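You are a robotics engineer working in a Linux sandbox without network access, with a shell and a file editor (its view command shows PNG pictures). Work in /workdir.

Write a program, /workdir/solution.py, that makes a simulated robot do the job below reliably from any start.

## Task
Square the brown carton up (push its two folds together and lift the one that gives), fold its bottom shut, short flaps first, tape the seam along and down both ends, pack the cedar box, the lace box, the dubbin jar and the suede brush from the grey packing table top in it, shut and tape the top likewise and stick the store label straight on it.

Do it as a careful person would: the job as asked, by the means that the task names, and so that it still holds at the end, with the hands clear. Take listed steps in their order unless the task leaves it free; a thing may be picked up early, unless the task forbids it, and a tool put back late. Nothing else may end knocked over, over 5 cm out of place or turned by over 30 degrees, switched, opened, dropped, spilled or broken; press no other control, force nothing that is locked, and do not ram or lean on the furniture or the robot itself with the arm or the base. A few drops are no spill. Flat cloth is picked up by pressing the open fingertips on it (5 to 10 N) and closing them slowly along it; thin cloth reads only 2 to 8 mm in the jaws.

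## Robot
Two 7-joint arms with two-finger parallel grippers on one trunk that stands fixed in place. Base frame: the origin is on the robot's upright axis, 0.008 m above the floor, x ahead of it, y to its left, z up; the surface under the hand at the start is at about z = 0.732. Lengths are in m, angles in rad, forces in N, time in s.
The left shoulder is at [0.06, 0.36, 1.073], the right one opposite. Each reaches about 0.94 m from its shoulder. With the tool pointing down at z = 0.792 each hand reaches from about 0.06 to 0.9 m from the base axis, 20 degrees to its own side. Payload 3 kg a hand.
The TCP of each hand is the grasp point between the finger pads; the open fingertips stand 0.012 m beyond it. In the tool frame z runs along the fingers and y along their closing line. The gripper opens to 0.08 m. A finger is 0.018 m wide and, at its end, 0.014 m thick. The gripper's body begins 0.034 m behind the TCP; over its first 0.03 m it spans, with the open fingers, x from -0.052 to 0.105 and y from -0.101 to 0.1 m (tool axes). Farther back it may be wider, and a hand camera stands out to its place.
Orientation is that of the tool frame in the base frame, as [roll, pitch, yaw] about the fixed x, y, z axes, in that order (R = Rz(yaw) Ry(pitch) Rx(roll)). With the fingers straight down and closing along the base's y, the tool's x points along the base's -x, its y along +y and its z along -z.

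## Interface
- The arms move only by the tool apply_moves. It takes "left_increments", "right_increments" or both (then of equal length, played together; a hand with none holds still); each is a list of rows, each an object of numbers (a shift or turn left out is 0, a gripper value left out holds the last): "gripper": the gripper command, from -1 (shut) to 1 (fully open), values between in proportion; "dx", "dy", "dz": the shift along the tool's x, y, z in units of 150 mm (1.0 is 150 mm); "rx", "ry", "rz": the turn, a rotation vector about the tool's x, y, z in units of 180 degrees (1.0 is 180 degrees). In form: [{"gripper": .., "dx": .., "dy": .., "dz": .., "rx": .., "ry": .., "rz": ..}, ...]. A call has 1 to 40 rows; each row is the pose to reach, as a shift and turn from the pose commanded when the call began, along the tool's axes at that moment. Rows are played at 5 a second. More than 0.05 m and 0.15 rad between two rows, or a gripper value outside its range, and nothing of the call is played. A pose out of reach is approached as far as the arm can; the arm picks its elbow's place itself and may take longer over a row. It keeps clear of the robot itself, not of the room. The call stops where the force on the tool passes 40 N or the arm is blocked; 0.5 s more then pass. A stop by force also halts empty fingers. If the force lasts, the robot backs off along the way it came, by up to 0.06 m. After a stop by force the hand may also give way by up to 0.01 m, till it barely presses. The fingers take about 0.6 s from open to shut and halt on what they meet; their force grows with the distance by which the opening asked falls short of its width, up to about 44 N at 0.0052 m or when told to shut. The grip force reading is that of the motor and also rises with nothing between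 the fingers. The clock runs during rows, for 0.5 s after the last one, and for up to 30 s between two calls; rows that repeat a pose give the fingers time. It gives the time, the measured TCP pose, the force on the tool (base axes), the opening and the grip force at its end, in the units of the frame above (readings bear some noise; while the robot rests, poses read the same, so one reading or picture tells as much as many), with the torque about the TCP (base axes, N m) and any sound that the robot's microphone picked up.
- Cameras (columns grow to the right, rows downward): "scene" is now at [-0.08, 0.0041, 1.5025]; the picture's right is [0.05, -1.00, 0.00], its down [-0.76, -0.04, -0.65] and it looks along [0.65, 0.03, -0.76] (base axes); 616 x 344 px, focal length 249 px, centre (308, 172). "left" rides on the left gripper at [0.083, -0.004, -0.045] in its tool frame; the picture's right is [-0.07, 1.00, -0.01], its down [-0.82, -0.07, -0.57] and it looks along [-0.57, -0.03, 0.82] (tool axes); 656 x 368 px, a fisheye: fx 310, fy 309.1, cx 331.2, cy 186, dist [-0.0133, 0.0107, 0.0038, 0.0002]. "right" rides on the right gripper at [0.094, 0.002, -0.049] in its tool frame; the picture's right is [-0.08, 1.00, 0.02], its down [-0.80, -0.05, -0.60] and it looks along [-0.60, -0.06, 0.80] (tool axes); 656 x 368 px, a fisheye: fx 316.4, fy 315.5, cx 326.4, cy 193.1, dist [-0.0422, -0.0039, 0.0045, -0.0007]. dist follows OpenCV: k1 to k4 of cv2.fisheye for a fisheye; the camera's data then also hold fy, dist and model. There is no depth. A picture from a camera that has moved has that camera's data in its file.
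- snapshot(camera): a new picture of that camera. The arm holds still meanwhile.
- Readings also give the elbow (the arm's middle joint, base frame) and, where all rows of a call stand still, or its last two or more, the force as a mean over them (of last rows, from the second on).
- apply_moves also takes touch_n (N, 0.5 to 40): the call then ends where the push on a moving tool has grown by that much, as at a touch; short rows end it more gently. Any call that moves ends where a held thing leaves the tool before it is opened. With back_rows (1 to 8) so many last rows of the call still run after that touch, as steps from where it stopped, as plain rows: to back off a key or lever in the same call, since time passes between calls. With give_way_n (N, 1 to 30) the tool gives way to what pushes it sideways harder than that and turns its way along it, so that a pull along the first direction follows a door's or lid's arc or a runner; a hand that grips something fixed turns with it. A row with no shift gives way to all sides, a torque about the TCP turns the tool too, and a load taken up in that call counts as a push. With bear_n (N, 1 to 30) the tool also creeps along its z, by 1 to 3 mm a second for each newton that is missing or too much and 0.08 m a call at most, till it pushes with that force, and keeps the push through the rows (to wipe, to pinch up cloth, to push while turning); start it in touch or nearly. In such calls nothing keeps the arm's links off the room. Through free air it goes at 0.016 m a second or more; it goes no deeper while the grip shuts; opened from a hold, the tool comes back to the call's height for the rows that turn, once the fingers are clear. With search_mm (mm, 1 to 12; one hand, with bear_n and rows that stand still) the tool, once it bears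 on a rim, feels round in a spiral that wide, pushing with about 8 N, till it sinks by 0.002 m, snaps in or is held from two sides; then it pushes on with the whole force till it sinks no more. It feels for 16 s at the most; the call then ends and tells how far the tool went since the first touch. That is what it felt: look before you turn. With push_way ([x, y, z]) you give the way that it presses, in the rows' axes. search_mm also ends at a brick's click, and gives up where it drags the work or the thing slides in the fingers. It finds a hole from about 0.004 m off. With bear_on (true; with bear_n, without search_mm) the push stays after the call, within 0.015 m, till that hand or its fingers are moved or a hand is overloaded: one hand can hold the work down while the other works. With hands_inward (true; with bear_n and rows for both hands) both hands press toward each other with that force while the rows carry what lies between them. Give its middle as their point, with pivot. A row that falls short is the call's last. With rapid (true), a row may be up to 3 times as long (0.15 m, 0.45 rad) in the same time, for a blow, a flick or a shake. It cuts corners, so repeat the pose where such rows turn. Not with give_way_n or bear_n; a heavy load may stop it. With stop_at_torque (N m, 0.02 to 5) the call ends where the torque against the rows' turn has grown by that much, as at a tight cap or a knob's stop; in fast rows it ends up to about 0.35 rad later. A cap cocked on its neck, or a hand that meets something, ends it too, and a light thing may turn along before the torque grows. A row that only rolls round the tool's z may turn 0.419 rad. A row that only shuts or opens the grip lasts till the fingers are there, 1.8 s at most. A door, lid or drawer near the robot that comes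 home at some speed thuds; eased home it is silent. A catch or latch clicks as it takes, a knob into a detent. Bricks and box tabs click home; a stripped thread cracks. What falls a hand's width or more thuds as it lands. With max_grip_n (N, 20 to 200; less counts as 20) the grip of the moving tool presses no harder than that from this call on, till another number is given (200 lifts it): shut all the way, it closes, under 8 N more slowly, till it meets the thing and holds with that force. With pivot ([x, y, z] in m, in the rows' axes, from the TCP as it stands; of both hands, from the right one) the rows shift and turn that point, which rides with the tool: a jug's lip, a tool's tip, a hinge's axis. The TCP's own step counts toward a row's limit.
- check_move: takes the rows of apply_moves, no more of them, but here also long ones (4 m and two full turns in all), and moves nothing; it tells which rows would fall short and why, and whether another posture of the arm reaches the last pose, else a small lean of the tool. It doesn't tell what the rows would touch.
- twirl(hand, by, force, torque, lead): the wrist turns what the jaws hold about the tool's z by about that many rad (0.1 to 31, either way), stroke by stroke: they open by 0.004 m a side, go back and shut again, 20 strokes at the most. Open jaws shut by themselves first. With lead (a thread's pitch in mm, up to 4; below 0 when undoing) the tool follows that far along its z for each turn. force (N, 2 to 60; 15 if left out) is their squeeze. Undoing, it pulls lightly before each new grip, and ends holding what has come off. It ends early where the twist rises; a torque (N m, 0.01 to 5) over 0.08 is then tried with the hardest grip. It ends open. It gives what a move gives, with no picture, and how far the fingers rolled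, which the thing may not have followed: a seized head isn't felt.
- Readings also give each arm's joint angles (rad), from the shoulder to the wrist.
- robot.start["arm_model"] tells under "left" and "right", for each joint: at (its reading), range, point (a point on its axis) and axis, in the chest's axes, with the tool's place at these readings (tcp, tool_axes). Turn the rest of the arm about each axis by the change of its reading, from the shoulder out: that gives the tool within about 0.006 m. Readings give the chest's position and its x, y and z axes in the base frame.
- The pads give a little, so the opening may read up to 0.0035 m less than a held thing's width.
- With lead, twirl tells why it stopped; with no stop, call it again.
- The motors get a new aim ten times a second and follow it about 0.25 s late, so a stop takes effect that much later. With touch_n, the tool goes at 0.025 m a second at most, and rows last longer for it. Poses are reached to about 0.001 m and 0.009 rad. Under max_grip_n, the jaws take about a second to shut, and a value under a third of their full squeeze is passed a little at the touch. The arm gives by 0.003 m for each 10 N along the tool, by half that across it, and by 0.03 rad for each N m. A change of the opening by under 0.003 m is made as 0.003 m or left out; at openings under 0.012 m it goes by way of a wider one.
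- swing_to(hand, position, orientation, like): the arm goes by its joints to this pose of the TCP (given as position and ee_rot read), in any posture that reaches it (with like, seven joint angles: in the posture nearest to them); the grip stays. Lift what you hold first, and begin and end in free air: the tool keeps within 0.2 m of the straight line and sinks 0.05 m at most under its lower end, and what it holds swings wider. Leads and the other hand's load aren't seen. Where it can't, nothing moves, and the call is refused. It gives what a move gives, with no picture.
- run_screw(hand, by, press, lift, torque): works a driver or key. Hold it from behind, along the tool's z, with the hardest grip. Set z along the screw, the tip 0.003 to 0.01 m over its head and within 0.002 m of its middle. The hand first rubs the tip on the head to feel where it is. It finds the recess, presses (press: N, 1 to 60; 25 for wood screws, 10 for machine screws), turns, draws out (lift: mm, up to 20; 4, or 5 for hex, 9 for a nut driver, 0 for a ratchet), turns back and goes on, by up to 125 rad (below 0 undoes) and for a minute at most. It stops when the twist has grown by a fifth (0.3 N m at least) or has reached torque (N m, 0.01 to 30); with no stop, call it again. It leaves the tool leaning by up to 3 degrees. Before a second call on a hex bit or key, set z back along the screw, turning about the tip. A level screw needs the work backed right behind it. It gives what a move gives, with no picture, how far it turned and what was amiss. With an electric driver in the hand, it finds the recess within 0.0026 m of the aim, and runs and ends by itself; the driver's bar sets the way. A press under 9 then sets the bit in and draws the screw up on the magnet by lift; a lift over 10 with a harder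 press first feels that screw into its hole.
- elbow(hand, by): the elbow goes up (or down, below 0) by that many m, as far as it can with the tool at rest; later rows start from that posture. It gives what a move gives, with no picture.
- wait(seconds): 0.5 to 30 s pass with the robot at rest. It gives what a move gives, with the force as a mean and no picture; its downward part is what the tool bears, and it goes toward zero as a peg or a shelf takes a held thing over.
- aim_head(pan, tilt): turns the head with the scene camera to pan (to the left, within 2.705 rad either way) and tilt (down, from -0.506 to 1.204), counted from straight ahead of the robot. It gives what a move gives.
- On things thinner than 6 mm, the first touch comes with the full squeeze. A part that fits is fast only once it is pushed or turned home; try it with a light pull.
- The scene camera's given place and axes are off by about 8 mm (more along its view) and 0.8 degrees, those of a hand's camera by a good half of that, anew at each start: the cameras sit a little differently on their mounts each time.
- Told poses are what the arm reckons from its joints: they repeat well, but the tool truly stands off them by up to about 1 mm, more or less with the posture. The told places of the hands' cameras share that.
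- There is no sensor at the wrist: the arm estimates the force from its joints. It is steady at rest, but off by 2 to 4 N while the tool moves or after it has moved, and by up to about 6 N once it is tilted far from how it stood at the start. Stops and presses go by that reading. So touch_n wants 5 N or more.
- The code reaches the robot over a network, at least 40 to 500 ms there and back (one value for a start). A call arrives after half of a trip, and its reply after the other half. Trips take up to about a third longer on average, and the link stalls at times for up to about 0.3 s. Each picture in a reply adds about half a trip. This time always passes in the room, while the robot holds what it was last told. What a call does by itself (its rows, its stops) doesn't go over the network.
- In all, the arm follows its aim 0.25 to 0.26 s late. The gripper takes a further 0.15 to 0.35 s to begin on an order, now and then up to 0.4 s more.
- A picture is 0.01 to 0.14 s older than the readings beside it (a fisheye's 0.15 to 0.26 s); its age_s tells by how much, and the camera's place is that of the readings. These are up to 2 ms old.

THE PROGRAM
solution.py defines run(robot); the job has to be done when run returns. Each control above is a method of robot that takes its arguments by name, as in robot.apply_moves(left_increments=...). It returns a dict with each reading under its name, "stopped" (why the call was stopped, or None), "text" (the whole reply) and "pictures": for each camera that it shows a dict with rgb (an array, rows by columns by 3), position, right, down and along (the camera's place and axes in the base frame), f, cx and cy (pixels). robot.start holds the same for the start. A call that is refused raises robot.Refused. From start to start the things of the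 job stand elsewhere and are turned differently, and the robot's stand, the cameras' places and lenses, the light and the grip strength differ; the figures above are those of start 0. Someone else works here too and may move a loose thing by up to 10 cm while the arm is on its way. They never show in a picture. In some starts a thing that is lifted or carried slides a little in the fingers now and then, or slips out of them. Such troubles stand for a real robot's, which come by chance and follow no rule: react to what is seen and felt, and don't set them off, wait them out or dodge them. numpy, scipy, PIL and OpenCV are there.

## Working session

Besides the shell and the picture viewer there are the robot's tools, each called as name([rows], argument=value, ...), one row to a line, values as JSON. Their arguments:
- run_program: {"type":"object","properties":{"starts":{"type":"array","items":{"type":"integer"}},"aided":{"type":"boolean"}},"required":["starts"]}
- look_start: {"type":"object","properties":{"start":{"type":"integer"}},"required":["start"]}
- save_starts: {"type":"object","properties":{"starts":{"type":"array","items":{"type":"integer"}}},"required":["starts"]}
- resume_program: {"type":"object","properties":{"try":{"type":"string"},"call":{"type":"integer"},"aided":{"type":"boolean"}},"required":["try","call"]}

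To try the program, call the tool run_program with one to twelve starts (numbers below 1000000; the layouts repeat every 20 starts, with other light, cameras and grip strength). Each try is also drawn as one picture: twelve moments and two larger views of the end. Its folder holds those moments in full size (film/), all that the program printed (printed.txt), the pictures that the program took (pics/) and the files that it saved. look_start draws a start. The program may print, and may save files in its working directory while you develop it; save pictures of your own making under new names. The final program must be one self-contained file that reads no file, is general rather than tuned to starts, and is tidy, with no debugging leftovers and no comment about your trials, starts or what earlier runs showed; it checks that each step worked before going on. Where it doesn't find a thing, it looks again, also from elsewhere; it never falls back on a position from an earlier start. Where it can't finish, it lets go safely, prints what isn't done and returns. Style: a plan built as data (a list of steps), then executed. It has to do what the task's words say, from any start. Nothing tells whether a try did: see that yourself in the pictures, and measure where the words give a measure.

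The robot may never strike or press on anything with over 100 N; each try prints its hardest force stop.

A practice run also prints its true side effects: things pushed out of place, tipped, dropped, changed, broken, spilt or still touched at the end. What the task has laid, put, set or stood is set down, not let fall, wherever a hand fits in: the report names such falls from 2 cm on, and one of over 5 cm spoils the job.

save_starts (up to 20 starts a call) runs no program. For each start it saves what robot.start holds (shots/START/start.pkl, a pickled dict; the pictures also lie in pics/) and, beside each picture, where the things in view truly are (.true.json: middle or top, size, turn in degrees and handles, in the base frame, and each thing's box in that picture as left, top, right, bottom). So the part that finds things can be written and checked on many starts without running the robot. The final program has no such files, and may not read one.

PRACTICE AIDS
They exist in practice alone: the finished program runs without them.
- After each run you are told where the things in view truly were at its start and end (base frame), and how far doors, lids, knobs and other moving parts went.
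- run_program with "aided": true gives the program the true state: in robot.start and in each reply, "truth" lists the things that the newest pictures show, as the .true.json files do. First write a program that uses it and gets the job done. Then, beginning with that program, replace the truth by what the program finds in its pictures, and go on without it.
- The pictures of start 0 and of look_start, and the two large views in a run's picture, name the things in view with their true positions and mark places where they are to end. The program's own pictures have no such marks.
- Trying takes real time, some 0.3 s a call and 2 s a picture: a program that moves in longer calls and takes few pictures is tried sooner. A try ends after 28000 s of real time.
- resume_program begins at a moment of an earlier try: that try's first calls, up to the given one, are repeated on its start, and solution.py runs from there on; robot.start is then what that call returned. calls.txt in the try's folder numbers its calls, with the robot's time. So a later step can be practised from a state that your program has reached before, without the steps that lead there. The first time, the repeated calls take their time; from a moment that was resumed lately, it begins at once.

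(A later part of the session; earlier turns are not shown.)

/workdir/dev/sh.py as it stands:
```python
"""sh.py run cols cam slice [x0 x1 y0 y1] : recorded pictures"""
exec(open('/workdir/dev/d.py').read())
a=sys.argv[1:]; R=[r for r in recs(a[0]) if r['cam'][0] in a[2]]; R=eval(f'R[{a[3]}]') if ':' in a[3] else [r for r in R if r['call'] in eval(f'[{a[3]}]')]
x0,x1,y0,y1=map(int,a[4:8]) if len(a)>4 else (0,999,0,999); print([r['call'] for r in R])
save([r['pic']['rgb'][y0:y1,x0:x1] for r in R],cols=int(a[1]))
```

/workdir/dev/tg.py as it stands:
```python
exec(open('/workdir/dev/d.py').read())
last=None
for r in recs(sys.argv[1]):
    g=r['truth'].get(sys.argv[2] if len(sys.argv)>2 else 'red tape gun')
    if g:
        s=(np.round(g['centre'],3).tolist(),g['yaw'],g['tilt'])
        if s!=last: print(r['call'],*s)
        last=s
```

run_program(starts=[104,105,106,108,109,110,118,102], aided=true)

```text
start 104: the program ran to its end; ended at 852 s after 446 calls; force stops 0; side effects: none; picture: runs/087_start104/film.png
truly, at the start (base frame, m): brown carton middle [0.541, 0.052, 0.745], turned -94.0 degrees; cedar box middle [0.622, 0.439, 0.762], turned -30.0 degrees; brown carton inside top [0.496, 0.055, 0.822], turned -94.0 degrees; lace box middle [0.639, 0.25, 0.757], turned 108.0 degrees; dubbin jar middle [0.483, 0.305, 0.766], turned 76.0 degrees; suede brush middle [0.473, 0.403, 0.76], turned 45.0 degrees; store label middle [0.486, -0.475, 0.819], turned -104.0 degrees; brown carton back wall middle [0.529, -0.098, 0.755], turned to 178.0 degrees (shut 90.0, open 0.0); brown carton back top flap middle [0.618, -0.105, 0.755], turned to 0.0 degrees (shut 90.0, open 0.0); brown carton back bottom flap middle [0.441, -0.091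, 0.755], turned to 0.0 degrees (shut 90.0, open 0.0); red tape gun middle [0.549, -0.292, 0.773], turned 2.0 degrees; brown carton front top flap middle [0.629, 0.045, 0.745], turned to 0.0 degrees (shut 90.0, open 0.0); brown carton left wall middle [0.544, 0.087, 0.752], turned to 2.0 degrees (shut 90.0, open 0.0); brown carton front bottom flap middle [0.452, 0.059, 0.745], turned to 0.0 degrees (shut 90.0, open 0.0); brown carton left top flap middle [0.628, 0.08, 0.752], turned to 0.0 degrees (shut 90.0, open 0.0); brown carton left bottom flap middle [0.459, 0.093, 0.752], turned to 0.0 degrees (shut 90.0, open 0.0)
truly, at the end (base frame, m): brown carton middle [0.57, -0.029, 0.796], turned -179.0 degrees; store label middle [0.563, 0.011, 0.849], turned -88.0 degrees; label feeder middle [0.523, -0.484, 0.781], turned -104.0 degrees
truly, parts that move: brown carton back wall turns from 90 (shut) to 0 (open) degrees: 178 at the start, 52.2 to 178 on the way, 92.5 at the end; brown carton back top flap turns from 90 (shut) to 0 (open) degrees: 0 at the start, -49.5 to 90.3 on the way, 90.2 at the end; brown carton back bottom flap turns from 90 (shut) to 0 (open) degrees: 0 at the start, -1.8 to 90.3 on the way, 90.1 at the end; brown carton front top flap turns from 90 (shut) to 0 (open) degrees: 0 at the start, -48.8 to 90.3 on the way, 90.3 at the end; brown carton left wall turns from 90 (shut) to 0 (open) degrees: 2 at the start, 2 to 127.8 on the way, 87.5 at the end; brown carton front bottom flap turns from 90 (shut) to 0 (open) degrees: 0 at the start, -2.4 to 90.3 on the way, 90 at the end; brown carton left top flap turns from 90 (shut) to 0 (open) degrees: 0 at the start, 0 to 96.9 on the way, 90 at the end; brown carton left bottom flap turns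 from 90 (shut) to 0 (open) degrees: 0 at the start, 0 to 96.5 on the way, 89.8 at the end
The carton is packed, taped and labelled.

start 105: the program ran to its end; ended at 893 s after 484 calls; force stops 0; side effects: none; picture: runs/087_start105/film.png
truly, at the start (base frame, m): brown carton middle [0.548, -0.058, 0.749], turned -100.0 degrees; cedar box middle [0.643, 0.218, 0.766], turned -43.0 degrees; brown carton inside top [0.504, -0.051, 0.826], turned -100.0 degrees; lace box middle [0.763, 0.099, 0.761], turned 171.0 degrees; dubbin jar middle [0.72, -0.095, 0.77], turned 149.0 degrees; suede brush middle [0.448, 0.3, 0.764], turned 90.0 degrees; store label middle [0.446, -0.568, 0.823], turned -100.0 degrees; brown carton back wall middle [0.522, -0.206, 0.758], turned to 178.0 degrees (shut 90.0, open 0.0); brown carton back top flap middle [0.61, -0.221, 0.758], turned to 0.0 degrees (shut 90.0, open 0.0); brown carton back bottom flap middle [0.435, -0.191, 0.758], turned to 0.0 degrees (shut 90.0, open 0.0); red tape gun middle [0.501, -0.417, 0.777], turned 13.0 degrees; brown carton front top flap middle [0.635, -0.073, 0.749], turned to 0.0 degrees (shut 90.0, open 0.0); brown carton left wall middle [0.553, -0.023, 0.756], turned to 2.0 degrees (shut 90.0, open 0.0); brown carton front bottom flap middle [0.46, -0.043, 0.749], turned to 0.0 degrees (shut 90.0, open 0.0); brown carton left top flap middle [0.637, -0.038, 0.756], turned to 0.0 degrees (shut 90.0, open 0.0); brown carton left bottom flap middle [0.47, -0.009, 0.756], turned to 0.0 degrees (shut 90.0, open 0.0)
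truly, at the end (base frame, m): brown carton middle [0.536, 0.002, 0.8], turned -179.0 degrees; store label middle [0.529, 0.04, 0.853], turned -89.0 degrees; label feeder middle [0.483, -0.575, 0.785], turned -100.0 degrees; red tape gun middle [0.497, -0.419, 0.777], turned 14.0 degrees
truly, parts that move: brown carton back wall turns from 90 (shut) to 0 (open) degrees: 178 at the start, 52.4 to 178 on the way, 92.5 at the end; brown carton back top flap turns from 90 (shut) to 0 (open) degrees: 0 at the start, -49.6 to 90.3 on the way, 90.2 at the end; brown carton back bottom flap turns from 90 (shut) to 0 (open) degrees: 0 at the start, -1.8 to 90.3 on the way, 90.1 at the end; brown carton front top flap turns from 90 (shut) to 0 (open) degrees: 0 at the start, -49 to 90.3 on the way, 90.3 at the end; brown carton left wall turns from 90 (shut) to 0 (open) degrees: 2 at the start, 2 to 127.6 on the way, 87.5 at the end; brown carton front bottom flap turns from 90 (shut) to 0 (open) degrees: 0 at the start, -2.4 to 90.3 on the way, 90 at the end; brown carton left top flap turns from 90 (shut) to 0 (open) degrees: 0 at the start, 0 to 97 on the way, 90 at the end; brown carton left bottom flap turns from 90 (shut) to 0 (open) degrees: 0 at the start, 0 to 98 on the way, 89.7 at the end
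The carton is packed, taped and labelled.

start 106: the program ran to its end; ended at 881 s after 511 calls; force stops 3, the hardest at 50 N; side effects: none; picture: runs/087_start106/film.png
truly, at the start (base frame, m): brown carton middle [0.548, 0.187, 0.738], turned -57.0 degrees; cedar box middle [0.695, 0.505, 0.754], turned 167.0 degrees; brown carton inside top [0.511, 0.163, 0.815], turned -57.0 degrees; lace box middle [0.595, 0.401, 0.749], turned -108.0 degrees; dubbin jar middle [0.546, 0.496, 0.758], turned -147.0 degrees; suede brush middle [0.726, 0.332, 0.752], turned -126.0 degrees; store label middle [0.635, -0.396, 0.811], turned -46.0 degrees; brown carton back wall middle [0.63, 0.062, 0.747], turned to 178.0 degrees (shut 90.0, open 0.0); brown carton back bottom flap middle [0.556, 0.013, 0.747], turned to 0.1 degrees (shut 90.0, open 0.0); brown carton back top flap middle [0.704, 0.111, 0.747], turned to 0.0 degrees (shut 90.0, open 0.0); red tape gun middle [0.695, -0.15, 0.765], turned -33.0 degrees; brown carton left top flap middle [0.6, 0.263, 0.745], turned to 0.0 degrees (shut 90.0, open 0.0); brown carton left wall middle [0.529, 0.217, 0.745], turned to 2.0 degrees (shut 90.0, open 0.0); brown carton front bottom flap middle [0.474, 0.139, 0.738], turned to 0.0 degrees (shut 90.0, open 0.0); brown carton front top flap middle [0.622, 0.236, 0.738], turned to 0.0 degrees (shut 90.0, open 0.0); brown carton left bottom flap middle [0.458, 0.17, 0.745], turned to 0.0 degrees (shut 90.0, open 0.0)
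truly, at the end (base frame, m): brown carton middle [0.558, 0.029, 0.788], turned -175.0 degrees; store label middle [0.549, 0.067, 0.841], turned -85.0 degrees
truly, parts that move: brown carton back wall turns from 90 (shut) to 0 (open) degrees: 178 at the start, 51.9 to 178 on the way, 92.5 at the end; brown carton back bottom flap turns from 90 (shut) to 0 (open) degrees: 0.1 at the start, -2 to 90.3 on the way, 90.1 at the end; brown carton back top flap turns from 90 (shut) to 0 (open) degrees: 0 at the start, -54.9 to 90.3 on the way, 90.3 at the end; brown carton left top flap turns from 90 (shut) to 0 (open) degrees: 0 at the start, 0 to 97 on the way, 90 at the end; brown carton left wall turns from 90 (shut) to 0 (open) degrees: 2 at the start, 2 to 128.1 on the way, 87.5 at the end; brown carton front bottom flap turns from 90 (shut) to 0 (open) degrees: 0 at the start, -2.4 to 90.3 on the way, 90 at the end; brown carton front top flap turns from 90 (shut) to 0 (open) degrees: 0 at the start, -49.5 to 90.3 on the way, 90.3 at the end; brown carton left bottom flap turns from 90 (shut) to 0 (open) degrees: 0 at the start, 0 to 97.2 on the way, 89.7 at the end
Trying to square the carton up: stopped in row 6 (right hand): the force on the tool passed its limit at 50 N (the readings are from after the stop); the commanded pose is now the measured one
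Trying to square the carton up: stopped in row 6 (right hand): the force on the tool passed its limit at 49 N (the readings are from after the stop); the commanded pose is now the measured one
Trying to square the carton up: stopped in row 7 (right hand): the force on the tool passed its limit at 46 N (the readings are from after the stop); the commanded pose is now the measured one
The carton is packed, taped and labelled.

start 108: the program ran to its end; ended at 1113 s after 565 calls; force stops 0; side effects: none; picture: runs/087_start108/film.png
truly, at the start (base frame, m): brown carton middle [0.602, 0.133, 0.74], turned -74.0 degrees; cedar box middle [0.63, 0.483, 0.756], turned -44.0 degrees; brown carton inside top [0.559, 0.12, 0.817], turned -74.0 degrees; lace box middle [0.551, 0.3, 0.751], turned -3.0 degrees; dubbin jar middle [0.431, 0.359, 0.76], turned -13.0 degrees; suede brush middle [0.504, 0.526, 0.754], turned -8.0 degrees; store label middle [0.522, -0.356, 0.813], turned -101.0 degrees; brown carton back bottom flap middle [0.558, -0.036, 0.749], turned to 0.0 degrees (shut 90.0, open 0.0); brown carton front bottom flap middle [0.517, 0.108, 0.74], turned to 0.0 degrees (shut 90.0, open 0.0); brown carton left bottom flap middle [0.511, 0.143, 0.746], turned to 0.0 degrees (shut 90.0, open 0.0); brown carton back wall middle [0.644, -0.011, 0.749], turned to 178.0 degrees (shut 90.0, open 0.0); brown carton left wall middle [0.592, 0.166, 0.746], turned to 2.0 degrees (shut 90.0, open 0.0); red tape gun middle [0.572, -0.191, 0.767], turned -13.0 degrees; brown carton back top flap middle [0.729, 0.013, 0.749], turned to 0.0 degrees (shut 90.0, open 0.0); brown carton front top flap middle [0.687, 0.157, 0.74], turned to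 0.0 degrees (shut 90.0, open 0.0); brown carton left top flap middle [0.674, 0.19, 0.746], turned to 0.0 degrees (shut 90.0, open 0.0)
truly, at the end (base frame, m): brown carton middle [0.571, 0.032, 0.791], turned -177.0 degrees; store label middle [0.561, 0.067, 0.843], turned -87.0 degrees; label feeder middle [0.56, -0.363, 0.776], turned -101.0 degrees
truly, parts that move: brown carton back bottom flap turns from 90 (shut) to 0 (open) degrees: 0 at the start, -2 to 90.3 on the way, 90 at the end; brown carton front bottom flap turns from 90 (shut) to 0 (open) degrees: 0 at the start, -2.4 to 90.3 on the way, 90 at the end; brown carton left bottom flap turns from 90 (shut) to 0 (open) degrees: 0 at the start, 0 to 97.4 on the way, 89.7 at the end; brown carton back wall turns from 90 (shut) to 0 (open) degrees: 178 at the start, 52.5 to 178 on the way, 92.5 at the end; brown carton left wall turns from 90 (shut) to 0 (open) degrees: 2 at the start, 2 to 127.5 on the way, 87.5 at the end; brown carton back top flap turns from 90 (shut) to 0 (open) degrees: 0 at the start, -49.3 to 90.3 on the way, 90.2 at the end; brown carton front top flap turns from 90 (shut) to 0 (open) degrees: 0 at the start, -49 to 90.3 on the way, 90.3 at the end; brown carton left top flap turns from 90 (shut) to 0 (open) degrees: 0 at the start, 0 to 97.9 on the way, 90 at the end
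Trying to square the carton up: the carton does not stay open
Trying to square the carton up: the carton does not stay open
Trying to tape the top: the seam is not taped all along
The carton is packed, taped and labelled.

start 109: the program ran to its end; ended at 1143 s after 611 calls; force stops 0; side effects: none; picture: runs/087_start109/film.png
truly, at the start (base frame, m): brown carton middle [0.39, 0.039, 0.735], turned -78.0 degrees; cedar box middle [0.634, 0.083, 0.751], turned 39.0 degrees; brown carton inside top [0.346, 0.03, 0.812], turned -78.0 degrees; lace box middle [0.626, 0.29, 0.746], turned 1.0 degrees; dubbin jar middle [0.602, -0.053, 0.755], turned -179.0 degrees; suede brush middle [0.462, 0.365, 0.749], turned -175.0 degrees; store label middle [0.467, -0.526, 0.808], turned -121.0 degrees; brown carton back top flap middle [0.507, -0.09, 0.744], turned to 0.0 degrees (shut 90.0, open 0.0); brown carton left top flap middle [0.466, 0.09, 0.741], turned to 0.0 degrees (shut 90.0, open 0.0); brown carton back wall middle [0.42, -0.108, 0.744], turned to 178.0 degrees (shut 90.0, open 0.0); red tape gun middle [0.517, -0.351, 0.762], turned -29.0 degrees; brown carton front top flap middle [0.477, 0.057, 0.735], turned to 0.0 degrees (shut 90.0, open 0.0); brown carton left wall middle [0.383, 0.073, 0.741], turned to 2.0 degrees (shut 90.0, open 0.0); brown carton back bottom flap middle [0.333, -0.126, 0.744], turned to 0.0 degrees (shut 90.0, open 0.0); store box lid middle [0.866, 0.328, 0.86], turned -92.0 degrees; brown carton left bottom flap middle [0.299, 0.056, 0.741], turned to 0.0 degrees (shut 90.0, open 0.0)
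truly, at the end (base frame, m): brown carton middle [0.563, -0.016, 0.786], turned -177.0 degrees; store label middle [0.553, 0.024, 0.838], turned -87.0 degrees; label feeder middle [0.5, -0.545, 0.771], turned -121.0 degrees; red tape gun middle [0.513, -0.349, 0.762], turned -26.0 degrees
truly, parts that move: brown carton back top flap turns from 90 (shut) to 0 (open) degrees: 0 at the start, -50.9 to 90.3 on the way, 90.1 at the end; brown carton left top flap turns from 90 (shut) to 0 (open) degrees: 0 at the start, 0 to 98.1 on the way, 89.9 at the end; brown carton back wall turns from 90 (shut) to 0 (open) degrees: 178 at the start, 53.2 to 178 on the way, 92.6 at the end; brown carton front top flap turns from 90 (shut) to 0 (open) degrees: 0 at the start, -48.2 to 90.3 on the way, 90.2 at the end; brown carton left wall turns from 90 (shut) to 0 (open) degrees: 2 at the start, 2 to 126.8 on the way, 87.4 at the end; brown carton back bottom flap turns from 90 (shut) to 0 (open) degrees: 0 at the start, -1.8 to 90.3 on the way, 89.3 at the end; brown carton left bottom flap turns from 90 (shut) to 0 (open) degrees: 0 at the start, 0 to 98.9 on the way, 89.7 at the end; brown carton right bottom flap turns from 90 (shut) to 0 (open) degrees: -0 at the start, -0 to 96.5 on the way, 89.7 at the end
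Trying to tape the bottom: the seam is not taped all along
Trying to tape the top: the seam is not taped all along
The carton is packed, taped and labelled.

start 110: the program ran to its end; ended at 1328 s after 654 calls; force stops 0; side effects: none; picture: runs/087_start110/film.png
truly, at the start (base frame, m): brown carton middle [0.682, -0.004, 0.743], turned -80.0 degrees; cedar box middle [0.776, 0.306, 0.759], turned 116.0 degrees; brown carton inside top [0.638, -0.012, 0.819], turned -80.0 degrees; lace box middle [0.758, 0.187, 0.754], turned 65.0 degrees; dubbin jar middle [0.613, 0.173, 0.763], turned 160.0 degrees; suede brush middle [0.601, 0.36, 0.757], turned -104.0 degrees; store label middle [0.572, -0.542, 0.816], turned -97.0 degrees; brown carton back bottom flap middle [0.621, -0.168, 0.752], turned to 0.0 degrees (shut 90.0, open 0.0); brown carton back wall middle [0.709, -0.152, 0.752], turned to 178.0 degrees (shut 90.0, open 0.0); brown carton front bottom flap middle [0.594, -0.02, 0.743], turned to 0.0 degrees (shut 90.0, open 0.0); red tape gun middle [0.681, -0.377, 0.77], turned -14.0 degrees; brown carton left bottom flap middle [0.592, 0.015, 0.749], turned to 0.0 degrees (shut 90.0, open 0.0); brown carton back top flap middle [0.796, -0.136, 0.752], turned to 0.0 degrees (shut 90.0, open 0.0); brown carton left wall middle [0.675, 0.03, 0.749], turned to 2.0 degrees (shut 90.0, open 0.0); brown carton front top flap middle [0.769, 0.011, 0.743], turned to 0.0 degrees (shut 90.0, open 0.0); brown carton left top flap middle [0.759, 0.045, 0.749], turned to 0.0 degrees (shut 90.0, open 0.0)
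truly, at the end (base frame, m): brown carton middle [0.575, 0.046, 0.793], turned -176.0 degrees; store label middle [0.567, 0.085, 0.849], turned -86.0 degrees; label feeder middle [0.609, -0.547, 0.778], turned -97.0 degrees
truly, parts that move: brown carton back bottom flap turns from 90 (shut) to 0 (open) degrees: 0 at the start, -2 to 90.3 on the way, 88.1 at the end; brown carton back wall turns from 90 (shut) to 0 (open) degrees: 178 at the start, 52.9 to 178 on the way, 92.6 at the end; brown carton front bottom flap turns from 90 (shut) to 0 (open) degrees: 0 at the start, -2.5 to 90.3 on the way, 89.4 at the end; brown carton left bottom flap turns from 90 (shut) to 0 (open) degrees: 0 at the start, 0 to 98.9 on the way, 89.7 at the end; brown carton back top flap turns from 90 (shut) to 0 (open) degrees: 0 at the start, -49.3 to 90.3 on the way, 86.9 at the end; brown carton left wall turns from 90 (shut) to 0 (open) degrees: 2 at the start, 2 to 127.1 on the way, 87.4 at the end; brown carton front top flap turns from 90 (shut) to 0 (open) degrees: 0 at the start, -53.9 to 90.3 on the way, 86.8 at the end; brown carton left top flap turns from 90 (shut) to 0 (open) degrees: 0 at the start, -0.5 to 101.3 on the way, 89.6 at the end
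Trying to tape the bottom: the seam is not taped all along
Trying to tape the top: the seam is not taped all along
The carton is packed, taped and labelled.

start 118: the program ran to its end; ended at 222 s after 148 calls; force stops 0; side effects: none; picture: runs/087_start118/film.png
truly, at the start (base frame, m): brown carton middle [0.603, 0.359, 0.734], turned -67.0 degrees; cedar box middle [0.501, 0.753, 0.75], turned 26.0 degrees; brown carton inside top [0.562, 0.342, 0.81], turned -67.0 degrees; lace box middle [0.61, 0.561, 0.745], turned -102.0 degrees; dubbin jar middle [0.422, 0.525, 0.754], turned -81.0 degrees; suede brush middle [0.36, 0.639, 0.748], turned 148.0 degrees; store label middle [0.725, -0.202, 0.807], turned -43.0 degrees; red tape gun middle [0.625, 0.023, 0.761], turned -8.0 degrees; brown carton back bottom flap middle [0.579, 0.187, 0.743], turned to 0.0 degrees (shut 90.0, open 0.0); brown carton back wall middle [0.661, 0.221, 0.743], turned to 178.0 degrees (shut 90.0, open 0.0); brown carton left bottom flap middle [0.511, 0.359, 0.74], turned to 0.0 degrees (shut 90.0, open 0.0); brown carton left wall middle [0.589, 0.392, 0.74], turned to 2.0 degrees (shut 90.0, open 0.0); brown carton front bottom flap middle [0.521, 0.325, 0.734], turned to 0.0 degrees (shut 90.0, open 0.0); brown carton back top flap middle [0.743, 0.255, 0.743], turned to 0.0 degrees (shut 90.0, open 0.0); brown carton left top flap middle [0.668, 0.424, 0.74], turned to 0.0 degrees (shut 90.0, open 0.0); brown carton front top flap middle [0.685, 0.394, 0.734], turned to 0.0 degrees (shut 90.0, open 0.0)
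truly, at the end (base frame, m): brown carton middle [0.529, 0.248, 0.734], turned -87.0 degrees; cedar box middle [0.501, 0.753, 0.75], turned 26.0 degrees; lace box middle [0.612, 0.58, 0.745], turned -107.0 degrees; dubbin jar middle [0.379, 0.529, 0.754], turned -72.0 degrees; suede brush middle [0.36, 0.639, 0.748], turned 148.0 degrees; store label middle [0.725, -0.202, 0.807], turned -43.0 degrees; brown carton back bottom flap middle [0.443, 0.183, 0.874], turned to 0.5 degrees (shut 90.0, open 0.0); brown carton back wall middle [0.532, 0.187, 0.874], turned to 114.3 degrees (shut 90.0, open 0.0); brown carton left bottom flap middle [0.44, 0.325, 0.805], turned to 0.4 degrees (shut 90.0, open 0.0); brown carton right bottom flap middle [0.451, 0.102, 0.803], turned to -0.1 degrees (shut 90.0, open 0.0); brown carton back top flap middle [0.62, 0.191, 0.874], turned to 0.1 degrees (shut 90.0, open 0.0); brown carton left wall middle [0.525, 0.329, 0.805], turned to 65.7 degrees (shut 90.0, open 0.0); brown carton right wall middle [0.535, 0.106, 0.803], turned to 65.7 degrees (shut 90.0, open 0.0); brown carton front bottom flap middle [0.44, 0.244, 0.734], turned to 0.0 degrees (shut 90.0, open 0.0); brown carton left top flap middle [0.61, 0.333, 0.805], turned to 0.0 degrees (shut 90.0, open 0.0); brown carton right top flap middle [0.62, 0.11, 0.803], turned to -0.0 degrees (shut 90.0, open 0.0)
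truly, parts that move: brown carton back bottom flap turns from 90 (shut) to 0 (open) degrees: 0 at the start, 0 to 0.5 on the way, 0.5 at the end; brown carton back wall turns from 90 (shut) to 0 (open) degrees: 178 at the start, 52.9 to 178 on the way, 114.3 at the end; brown carton left bottom flap turns from 90 (shut) to 0 (open) degrees: 0 at the start, 0 to 0.4 on the way, 0.4 at the end; brown carton left wall turns from 90 (shut) to 0 (open) degrees: 2 at the start, 2 to 127.1 on the way, 65.7 at the end; brown carton front bottom flap turns from 90 (shut) to 0 (open) degrees: 0 at the start, 0 to 0 on the way, 0 at the end; brown carton back top flap turns from 90 (shut) to 0 (open) degrees: 0 at the start, 0 to 0.1 on the way, 0.1 at the end; brown carton left top flap turns from 90 (shut) to 0 (open) degrees: 0 at the start, 0 to 0 on the way, 0 at the end; brown carton front top flap turns from 90 (shut) to 0 (open) degrees: 0 at the start, 0 to 0 on the way, 0 at the end
Trying to stand it bottom up: out of reach
While freeing the right hand: out of reach
Trying to stand it bottom up: out of reach
While freeing the right hand: out of reach
Trying to stand it bottom up: out of reach
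While freeing the right hand: out of reach
Trying to stand it bottom up: out of reach
While freeing the right hand: out of reach
Trying to stand it bottom up: out of reach
While freeing the right hand: out of reach
Trying to stand it bottom up: out of reach
While freeing the right hand: out of reach
Not done: stand it bottom up; fold the short bottom flaps; turn the seam toward the robot; fold the long bottom flaps; tape the bottom; turn the carton over; bend the long top flaps out; pack the suede brush; pack the cedar box; pack the lace box; pack the dubbin jar; fold the short top flaps; fold the long top flaps; tape the top; stick the label on; take the hands away

start 102: the program ran to its end; ended at 908 s after 483 calls; force stops 0; side effects: none; picture: runs/087_start102/film.png
truly, at the start (base frame, m): brown carton middle [0.48, 0.045, 0.747], turned -123.0 degrees; cedar box middle [0.675, 0.282, 0.764], turned -102.0 degrees; brown carton inside top [0.442, 0.069, 0.824], turned -123.0 degrees; lace box middle [0.53, 0.223, 0.759], turned 180.0 degrees; dubbin jar middle [0.372, 0.351, 0.768], turned 45.0 degrees; suede brush middle [0.531, 0.36, 0.762], turned 37.0 degrees; store label middle [0.419, -0.533, 0.821], turned -97.0 degrees; brown carton back top flap middle [0.472, -0.129, 0.757], turned to 0.0 degrees (shut 90.0, open 0.0); brown carton back wall middle [0.398, -0.081, 0.757], turned to 178.0 degrees (shut 90.0, open 0.0); brown carton front top flap middle [0.554, -0.004, 0.747], turned to 0.0 degrees (shut 90.0, open 0.0); brown carton left top flap middle [0.57, 0.027, 0.754], turned to 0.0 degrees (shut 90.0, open 0.0); leaflet middle [0.757, -0.116, 0.878], turned -107.0 degrees; brown carton left wall middle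 [0.499, 0.074, 0.754], turned to 2.0 degrees (shut 90.0, open 0.0); brown carton back bottom flap middle [0.323, -0.032, 0.757], turned to 0.0 degrees (shut 90.0, open 0.0); brown carton left bottom flap middle [0.428, 0.121, 0.754], turned to 0.0 degrees (shut 90.0, open 0.0); brown carton right bottom flap middle [0.307, -0.064, 0.75], turned to -0.0 degrees (shut 90.0, open 0.0)
truly, at the end (base frame, m): brown carton middle [0.501, 0.02, 0.798], turned -177.0 degrees; store label middle [0.494, 0.059, 0.851], turned -86.0 degrees; label feeder middle [0.457, -0.537, 0.783], turned -97.0 degrees; red tape gun middle [0.411, -0.328, 0.775], turned -23.0 degrees
truly, parts that move: brown carton back top flap turns from 90 (shut) to 0 (open) degrees: 0 at the start, -49 to 90.3 on the way, 90.2 at the end; brown carton back wall turns from 90 (shut) to 0 (open) degrees: 178 at the start, 53.2 to 178 on the way, 92.5 at the end; brown carton front top flap turns from 90 (shut) to 0 (open) degrees: 0 at the start, -49.6 to 90.3 on the way, 90.3 at the end; brown carton left top flap turns from 90 (shut) to 0 (open) degrees: 0 at the start, 0 to 97.6 on the way, 90 at the end; brown carton left wall turns from 90 (shut) to 0 (open) degrees: 2 at the start, 2 to 126.8 on the way, 87.5 at the end; brown carton back bottom flap turns from 90 (shut) to 0 (open) degrees: 0 at the start, -1.8 to 90.3 on the way, 90.1 at the end; brown carton left bottom flap turns from 90 (shut) to 0 (open) degrees: 0 at the start, 0 to 97.8 on the way, 89.7 at the end; brown carton right bottom flap turns from 90 (shut) to 0 (open) degrees: -0 at the start, -0 to 98.3 on the way, 89.8 at the end
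Trying to pack the dubbin jar: the left hand is empty
The carton is packed, taped and labelled.
```

```bash
cd /workdir; cp -r src src_087; for s in 104 105 106 108 109 110 102; do echo == $s; grep -E '^(TAPE|STEP (8|17))' runs/087_start$s/log.txt | tr '\n' ' ' | sed -E 's/STEP/\n/g; s/TAPE//g; s/0\././g; s/ +/ /g; s/tape the//g' | cut -c1-200; done; echo; awk '/^STEP 8/{c++} c==1' runs/087_start110/log.txt | sed -n '24,75p' | sed -E 's/ l\*? \[[^]]*\] (F\[[^]]*\]) w[0-9.]+/ \1/' | grep -v ' r \[' | cut -c1-120
```

```text
== 104

 8  bottom @125 [.45 .47 .55 .51 .53 .56 .56 .52 .54 .59 .61 .63 .67 .62 .54 .49 .46] [.42 .39 .37 .37] [.47 .55 .55 .51] 
 17  top @342 [.51 .55 .49 .55 .56 .57 .62 .58 .59 .68 .65 .73 .73 .65 .59 .6 .52] [.55 .46 .55 .52] [.5 .48 .44 .44] 
== 105

 8  bottom @162 [.64 .64 .75 .78 .74 .8 .71 .62 .64 .65 .62 .65 .61 .63 .63 .49 .42] [.46 .51 .49 .52] [.74 .72 .7 .7 ] 
 17  top @381 [.66 .71 .67 .62 .83 .85 .69 .68 .7 .67 .63 .61 .65 .69 .62 .54 .52] [.43 .44 .51 .43] [.79 .78 .72 .7 ] 
== 106

 8  bottom @166 [.64 .76 .85 .83 .8 .82 .82 .79 .73 .69 .68 .63 .61 .63 .52 .46 .35] [.27 .32 .34 .29] [.63 .76 .64 .7 ] 
 17  top @412 [.75 .73 .87 .94 .93 .9 .8 .79 .74 .68 .63 .59 .55 .5 .38 .4 .31] [.31 .32 .32 .28] [.96 .83 .82 .88] 
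== 108

 8  bottom @173 [.61 .65 .68 .73 .81 .81 .79 .74 .78 .89 .91 .92 .94 .96 .96 .93 .8 ] [.67 .61 .63 .6 ] [.75 .76 .74 .69] 
 17  top @390 [.7 .67 .69 .78 .84 .87 .79 .78 .9 .93 .98 .58 .06 .02 .03 .03 .01] 
 17  top @464 [.69 .66 .74 .77 .91 .9 .85 .82 .88 .91 .97 .96 .96 1.01 .99 .94 .85] [.63 .69 .7 .66] [.67 .62 .55 .56] 
== 109

 8  bottom @151 [.59 .71 .79 .82 .75 .81 .78 .73 .73 .72 .66 .26 .11 .04 .03 .04 .21] 
 8  bottom @225 [.57 .7 .82 .8 .72 .78 .78 .69 .7 .69 .63 .6 .58 .61 .61 .55 .54] [.28 .25 .28 .29] [.74 .74 .72 .71] 
 17  top @442 [.65 .73 .81 .72 .82 .9 .86 .84 .8 .57 .08 .08 .09 .06 .07 .05 .32] 
 17  top @513 [.67 .75 .83 .85 .7 .9 .83 .82 .78 .71 .69 .66 .62 .59 .28 .03 .46] [.35 .39 .41 .4 ] [.77 .76 .73 .72] 
== 110

 8  bottom @167 [.63 .7 .8 .79 .84 .44 .19 .17 .12 .66 .66 .49 .14 .2 .26 .1 .08] 
 8  bottom @241 [.59 .73 .79 .77 .81 .76 .76 .7 .65 .69 .62 .66 .7 .72 .68 .6 .56] [.38 .36 .34 .37] [.52 .59 .52 .52] 
 17  top @475 [.6 .61 .58 .67 .71 .71 .64 .67 .6 .66 .63 .03 .02 .04 .08 .02 .39] 
 17  top @550 [.53 .5 .57 .55 .65 .7 .63 .63 .61 .62 .61 .64 .67 .54 .45 .48 .5 ] [.39 .41 .43 .41] [.58 .55 .53 .49] 
== 102

 8  bottom @151 [.53 .57 .58 .59 .54 .58 .58 .5 .53 .5 .45 .65 .72 .65 .5 .45 .4 ] [.47 .43 .41 .4 ] [.59 .6 .54 .57] 
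 17  top @384 [.56 .6 .49 .6 .55 .61 .52 .52 .52 .5 .51 .7 .69 .67 .54 .51 .45] [.41 .43 .44 .41] [.49 .59 .54 .52] 

  #192 t376 L1611 F[-2  3 18] r* [0.732 0.075 1.036] F[ 2 -2  2] w22.0 
ROLL 88 [139.6   1.2 -54.9] give [-0.4  1.2  0.1] -0.029
GUN in hand [-0.028  0.017  0.011] tilt 90
  #195 t378 L1613 F[-2  3 18] r* [0.725 0.075 1.036] F[ 2 -2  2] w22.0 
ROLL 88 [133.4   1.4 -54.9] give [-0.6  1.4  0.1] -0.029
  #196 t380 L1613 F[-2  2 18] r* [0.709 0.072 1.038] F[ 8 -2  1] w22.0 
ROLL 88 [123.3  -0.3 -54.6] give [ 8.4 -0.3  0.4] -0.029
  #197 t384 L1614 F[-2  3 18] r* [0.701 0.073 1.119] F[ 2 -1  2] w22.0  heard: rip, rip
ROLL 88 [109.1   1.   28.1] give [-0.4  1.   0.6] -0.029
  #198 t386 L1615 F[-2  2 19] r* [0.7   0.073 1.108] F[ 2 -2  3] w22.0 
ROLL 88 [108.4   1.   17. ] give [-1.1  1.   0.5] -0.029
  #199 t388 L1616 F[-2  2 18] r* [0.701 0.073 1.11 ] F[ 2 -2  2] w22.0 
  #200 t391 L1620 F[-2  2 18] r* [0.611 0.067 1.108] F[ 2 -2  2] w22.0 
ROLL 88 [19.5  1.6 10.6] give [-0.5  1.6  2.1] -0.0349
  #203 t399 L1624 F[-1  1 -1] r* [0.413 0.052 1.112] F[ 2 -2  2] w22.0  heard: snap, rip
ROLL 70 [-123.4    0.    14.8] give [0.1 0.  2.3] -0.0349
  #204 t402 L1625 F[-2  1  0] r* [0.275 0.042 1.021] F[ 2 -2  3] w22.0 
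ROLL 18 [-134.7   -0.1   13.4] give [-0.7 -0.1  0.9] -0.0349
  #208 t413 L1629 F[-7  1 17] r* [0.27  0.043 1.003] F[ 2 -2  2] w22.0 
ROLL 18 [-139.4    0.7   -3.8] give [-1.4  0.7  2.2] -0.0349
  #209 t414 L1630 F[-7  1 17] r* [0.274 0.043 1.003] F[ 2 -3  3] w22.0 
ROLL 18 [-134.7    0.9   -3.8] give [-0.7  0.9  2.2] -0.0349
  #210 t416 L1630 F[-7  1 17] r* [0.288 0.044 1.003] F[ 2 -2  2] w22.0 
ROLL 18 [-121.     0.3   -3.9] give [-1.   0.3  2.1] -0.0349
  #211 t417 L1630 F[-2  2 17] r* [0.291 0.045 1.004] F[-6 -2  6] w22.0  heard: rip
ROLL 18 [-118.3    2.    -3.4] give [-3.8  2.   2.6] -0.0349
  #212 t419 L1630 F[-2  4 18] r* [0.292 0.045 1.004] F[-8 -2  6] w22.0 
ROLL 18 [-117.5    2.4   -3.3] give [-4.7  2.4  2.7] -0.0349
  #213 t421 L1631 F[ 0  3 19] r* [0.293 0.045 0.959] F[-5 -2  3] w22.0  heard: rip
ROLL 18 [-117.4    2.5  -51.4] give [-5.6  2.5 -1.4] -0.0349
  #214 t424 L1632 F[ 0  3 17] r* [0.314 0.045 1.102] F[ 2 -3  1] w22.0  heard: snap
ROLL 40 [-137.7   -0.2   43. ] give [ 0.3 -0.2  3. ] -0.0349
  #217 t432 L1636 F[-2  2  0] r* [0.616 0.068 1.172] F[ 1 -2  2] w22.0 
ROLL 80 [49.5  1.  72.3] give [-0.5  1.   2.3] -0.0349
GUN in hand [-0.029  0.017  0.011] tilt 89
  #220 t437 L1565 F[-1  2  1] r* [ 0.516 -0.353  1.044] F[ 2 -3  3] w22.0 
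  #221 t442 L1566 F[-1  3  0] r* [ 0.516 -0.353  0.935] F[ 2 -2  3] w22.0 
  #222 t451 L1576 F[-2  1  0] r* [ 0.635 -0.381  0.799] F[ 0  0 -3] w22.0 
  #223 t452 L1576 F[-4  0  0] r* [ 0.639 -0.382  0.791] F[ 2  1 -4] w22.0 
  #224 t453 L1577 F[-3  0  0] r* [ 0.641 -0.382  0.783] F[ 1  0 -3] w22.0 
  #225 t455 L1578 F[-3  0  0] r* [ 0.641 -0.382  0.783] F[0 1 0] w50.0 
  #226 t456 L1580 F[-2  1  0] r* [ 0.631 -0.38   0.783] F[0 1 1] w50.0 
  #227 t459 L1581 F[-1  1 -1] r* [ 0.633 -0.381  1.032] F[ 1  0 -1] w50.0 
  #228 t463 L1663 F[-2  1 -1] r* [ 0.564 -0.154  1.07 ] F[ 0 -1  0] w80.1 
CARTON on flaps [0.565 0.075] 4.3 87.9 [90 90 90 90] agr 0.79 | true [0.565 0.076 0.867] yaw 4.0 tilt 90 bbf=86 bw=93 fb
```

```bash
cd /workdir && awk '/^STEP 3/{c++} c>=1' runs/087_start106/log.txt | awk '/^STEP 4/{exit} 1' | grep -v -E ' L0 |l \[.* r \[' | sed -E 's/stopped in.*limit//; s/\(the readings.*//' | cut -c1-150 | head -38; echo; awk '/^STEP 3/{c++} c>=1' runs/087_start108/log.txt | awk '/^STEP 4/{exit} 1' | grep -v -E ' L0 |l \[.* r \[' | cut -c1-150 | head -36
```

```text
STEP 3 square the carton up @42
  #43 t74 L1433 l* [0.56  0.298 1.066] F[-2  2  2] w79.4 r* [ 0.559 -0.162  1.066] F[-1  1  1] w79.9 
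CARTON lying [0.559 0.068] -97.8 1.3 [-1  0 -1  0] agr 0.92 0.92 0.08 0.16 | true [0.56  0.068 0.742] yaw -98.0 tilt 0 bw=178 lw=2
  #47 t78 L1437 l* [0.588 0.272 0.78 ] F[0 4 1] w0.0 r* [ 0.531 -0.136  0.786] F[1 0 3] w0.0 
  #48 t79 L1438 l* [0.589 0.273 0.763] F[-1  1  0] w0.0 r* [ 0.533 -0.136  0.785] F[ 1 -1  3] w6.5  at 50 N 
FAIL Blocked(' at 50 N 
STEP 3 square the carton up @55
  #56 t88 L1433 l* [0.559 0.299 1.065] F[-4  2  1] w79.7 r* [ 0.559 -0.161  1.066] F[0 0 2] w79.9 
CARTON lying [0.559 0.07 ] -97.4 0.8 [-1  0 -1  0] agr 0.85 0.85 0.08 0.17 | true [0.56  0.069 0.742] yaw -98.0 tilt 0 bw=178 lw=2 rw=2
  #60 t92 L1437 l* [0.586 0.274 0.78 ] F[-2  4  0] w0.0 r* [ 0.532 -0.135  0.786] F[-1  1  5] w0.0 
  #61 t93 L1438 l* [0.586 0.274 0.762] F[-1  2  0] w0.0 r* [ 0.535 -0.133  0.783] F[2 0 4] w0.8  at 49 N 
FAIL Blocked(' at 49 N 
STEP 3 square the carton up @68
  #69 t102 L1433 l* [0.559 0.299 1.067] F[-1  3  2] w79.9 r* [ 0.559 -0.159  1.065] F[0 1 0] w79.7 
CARTON lying [0.559 0.071] -96.9 1.3 [-2  0 -1  0] agr 0.92 0.93 0.08 0.17 | true [0.56  0.071 0.742] yaw -97.0 tilt 0 bw=178 lw=2 rw=2
  #73 t106 L1437 l* [0.583 0.275 0.781] F[-3  2  1] w0.0 r* [ 0.534 -0.134  0.784] F[ 0 -1  1] w0.0 
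  #74 t107 L1438 l* [0.583 0.274 0.756] F[-3  1  3] w0.0 r* [ 0.536 -0.133  0.765] F[-5 -1 14] w0.0 
  #75 t109 L1439 l* [0.583 0.268 0.75 ] F[-1  3  0] w0.0 r* [ 0.538 -0.128  0.763] F[-1  0  1] w9.7  at 46 N 
FAIL Blocked(' at 46 N 
STEP 3 square the carton up @82
  #83 t119 L1433 l* [0.559 0.301 1.065] F[-2  3  0] w79.9 r* [ 0.558 -0.158  1.065] F[-2  0  2] w79.9 
CARTON lying [0.56  0.073] -96.1 1.2 [-2  0 -1  0] agr 0.93 0.93 0.09 0.19 | true [0.561 0.073 0.742] yaw -96.0 tilt 0 bw=178 lw=2 rw=2
  #87 t122 L1437 l* [0.582 0.278 0.78 ] F[-3  3  0] w0.0 r* [ 0.539 -0.131  0.785] F[0 0 0] w0.0 
  #88 t124 L1438 l* [0.582 0.277 0.755] F[-2  1  2] w0.0 r* [ 0.538 -0.129  0.76 ] F[1 0 0] w0.0 
  #89 t126 L1439 l* [0.581 0.268 0.75 ] F[ 0 15  0] w0.0 r* [ 0.541 -0.12   0.754] F[ -2 -14   0] w0.0 
  #90 t131 L1441 l* [0.581 0.269 0.75 ] F[-1 10  0] w0.0 r* [ 0.542 -0.104  0.82 ] F[-2 -9  1] w0.0 
  #91 t138 L1445 l* [0.575 0.213 0.898] F[-1  5 -2] w0.0 r* [0.553 0.011 0.904] F[ 0 -2 -1] w0.0 
  #92 t142 L1446 l* [0.558 0.221 0.937] F[-2  0  0] w0.0 r* [ 0.583 -0.009  0.942] F[ 0 -1  0] w0.0 
  #93 t148 L1447 l* [0.553 0.273 0.757] F[-2  1  2] w0.0 r* [ 0.583 -0.012  0.895] F[-1  0  4] w0.0 
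  #94 t150 L1448 l* [0.551 0.293 0.767] F[-1  3  3] w0.0 r* [ 0.59  -0.076  0.904] F[0 1 0] w0.0 
  #95 t153 L1449 l* [0.55  0.293 1.026] F[0 2 1] w0.0 r* [ 0.589 -0.077  1.027] F[ 0  0 -1] w0.0 
  #96 t154 L1450 l* [0.57  0.343 1.065] F[-1  3  1] w79.9 r* [ 0.57  -0.117  1.064] F[-1 -1  0] w79.7 
CARTON lying [0.569 0.118] -83.6 66.5 [-1  0  0  0] agr 0.90 0.26 | true [0.569 0.119 0.809] yaw -84.0 tilt 0 bw=113 lw=67 rw=67

STEP 3 square the carton up @43
  #44 t78 L1433 l* [0.637 0.372 1.069] F[ 0 -2 -1] w79.5 r* [ 0.638 -0.086  1.069] F[1 0 0] w79.5 
CARTON lying [0.638 0.143] -70.3 2.6 [0 0 0 0] agr 0.95 0.96 0.19 0.07 | true [0.639 0.143 0.744] yaw -70.0 tilt 0 bw=178 lw=2 rw=2
  #48 t83 L1437 l* [0.568 0.338 0.784] F[ 1  0 -2] w0.0 r* [ 0.709 -0.051  0.788] F[2 0 0] w0.0 
  #49 t85 L1438 l* [0.569 0.337 0.758] F[4 0 0] w0.0 r* [ 0.708 -0.05   0.763] F[2 0 1] w0.0 
  #50 t88 L1439 l* [0.572 0.327 0.753] F[-1  9  0] w0.0 r* [ 0.706 -0.041  0.758] F[ 4 -9  1] w0.0 
  #51 t92 L1441 l* [0.573 0.326 0.753] F[ 2 -1  2] w0.0 r* [ 0.699 -0.022  0.823] F[ 2 -1 -1] w0.0 
  #52 t101 L1445 l* [0.59  0.276 0.902] F[2 0 0] w0.0 r* [0.66  0.084 0.908] F[ 2 -2  1] w0.0 
  #53 t106 L1446 l* [0.574 0.221 0.94 ] F[ 4  2 -1] w0.0 r* [ 0.587 -0.011  0.944] F[2 0 0] w0.0 
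  #54 t112 L1447 l* [0.572 0.273 0.761] F[ 2 -1  6] w0.0 r* [ 0.587 -0.014  0.896] F[2 0 0] w0.0 
  #55 t115 L1448 l* [0.57  0.293 0.769] F[1 0 0] w0.0 r* [ 0.59  -0.079  0.907] F[ 1 -1 -1] w0.0 
  #56 t117 L1449 l* [0.57  0.293 1.028] F[ 3 -1 -1] w0.0 r* [ 0.591 -0.079  1.028] F[ 2 -1  0] w0.0 
  #57 t118 L1450 l* [0.58  0.341 1.069] F[ 0 -1  1] w80.0 r* [ 0.579 -0.118  1.07 ] F[1 0 0] w80.0 
CARTON lying [0.639 0.142] -70.4 2.5 [0 0 0 0] agr 0.11 0.94 | true [0.639 0.142 0.744] yaw -70.0 tilt 0 lw=2 rw=2
FAIL Trouble('the carton does not stay open') [1959, 1451, 65]
STEP 3 square the carton up @65
  #66 t126 L1433 l* [0.639 0.373 1.068] F[1 1 1] w80.0 r* [ 0.638 -0.087  1.069] F[ 2 -1  0] w80.0 
CARTON lying [0.639 0.143] -70.4 2.7 [0 0 0 0] agr 0.94 0.94 0.20 0.07 | true [0.639 0.142 0.744] yaw -70.0 tilt 0 bw=178 lw=2 rw=2
  #70 t130 L1437 l* [0.57  0.336 0.782] F[ 2 -1 -1] w0.0 r* [ 0.709 -0.051  0.788] F[ 1 -1  0] w0.0 
  #71 t132 L1438 l* [0.57  0.335 0.758] F[ 2 -1  1] w0.0 r* [ 0.709 -0.051  0.763] F[ 1 -2  0] w0.0 
  #72 t135 L1439 l* [0.574 0.326 0.753] F[-2 14  2] w0.0 r* [ 0.706 -0.042  0.76 ] F[  5 -11   0] w0.0 
  #73 t139 L1441 l* [0.574 0.324 0.753] F[2 0 1] w0.0 r* [ 0.699 -0.022  0.825] F[ 2 -1  1] w0.0 
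  #74 t147 L1445 l* [0.592 0.275 0.902] F[3 0 0] w0.0 r* [0.66  0.083 0.908] F[ 1 -3  0] w0.0 
  #75 t152 L1446 l* [0.574 0.22  0.941] F[2 0 0] w0.0 r* [ 0.586 -0.011  0.945] F[ 2 -1  0] w0.0 
  #76 t158 L1447 l* [0.572 0.272 0.761] F[1 0 6] w0.0 r* [ 0.587 -0.014  0.897] F[2 0 1] w0.0 
  #77 t161 L1448 l* [0.571 0.292 0.769] F[ 2  0 -1] w0.0 r* [ 0.59  -0.079  0.907] F[ 0 -1  0] w0.0 
  #78 t163 L1449 l* [0.57  0.293 1.029] F[2 0 0] w0.0 r* [ 0.59  -0.079  1.029] F[ 0 -1 -1] w0.0 
  #79 t165 L1450 l* [0.58  0.341 1.068] F[ 2 -2  1] w80.0 r* [ 0.58  -0.119  1.069] F[ 2  0 -1] w80.0 
CARTON lying [0.641 0.14 ] -70.5 2.7 [0 0 1 0] agr 0.11 0.92 | true [0.641 0.14  0.744] yaw -70.0 tilt 0 lw=2 rw=2
FAIL Trouble('the carton does not stay open') [1959, 1451, 65]
STEP 3 square the carton up @88
  #89 t173 L1433 l* [0.641 0.37  1.068] F[2 1 0] w80.0 r* [ 0.641 -0.09   1.068] F[1 0 0] w80.0 
CARTON lying [0.641 0.14 ] -70.6 2.8 [0 0 1 0] agr 0.94 0.95 0.19 0.13 | true [0.641 0.141 0.744] yaw -70.0 tilt 0 bw=178 lw=2 rw=2
  #93 t178 L1437 l* [0.573 0.335 0.782] F[ 2 -1  0] w0.0 r* [ 0.71  -0.055  0.787] F[ 1 -1  0] w0.0 
  #94 t179 L1438 l* [0.573 0.334 0.757] F[1 1 1] w0.0 r* [ 0.71  -0.054  0.762] F[ 2 -2  2] w0.0 
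  #95 t182 L1439 l* [0.577 0.324 0.752] F[-3  7  1] w0.0 r* [ 0.707 -0.045  0.756] F[ 4 -9  0] w0.0 
```

```bash
cd /workdir && python3 dev/tg.py 087_start106 | head -8; python3 dev/sh.py 087_start106 2 rs '45,46,50,51'
```

```text
6 [0.695, -0.15, 0.765] -33.0 0
39 [0.682, -0.166, 0.765] -22.0 0
57 [0.693, -0.168, 0.765] -22.0 0
70 [0.701, -0.168, 0.765] -22.0 0
84 [0.717, -0.172, 0.765] -25.0 0
196 [0.731, 0.122, 1.005] -6.0 90
197 [0.731, 0.122, 1.005] -5.0 90
219 [0.622, 0.108, 1.131] 8.0 90
[45, 46, 50, 51]
```

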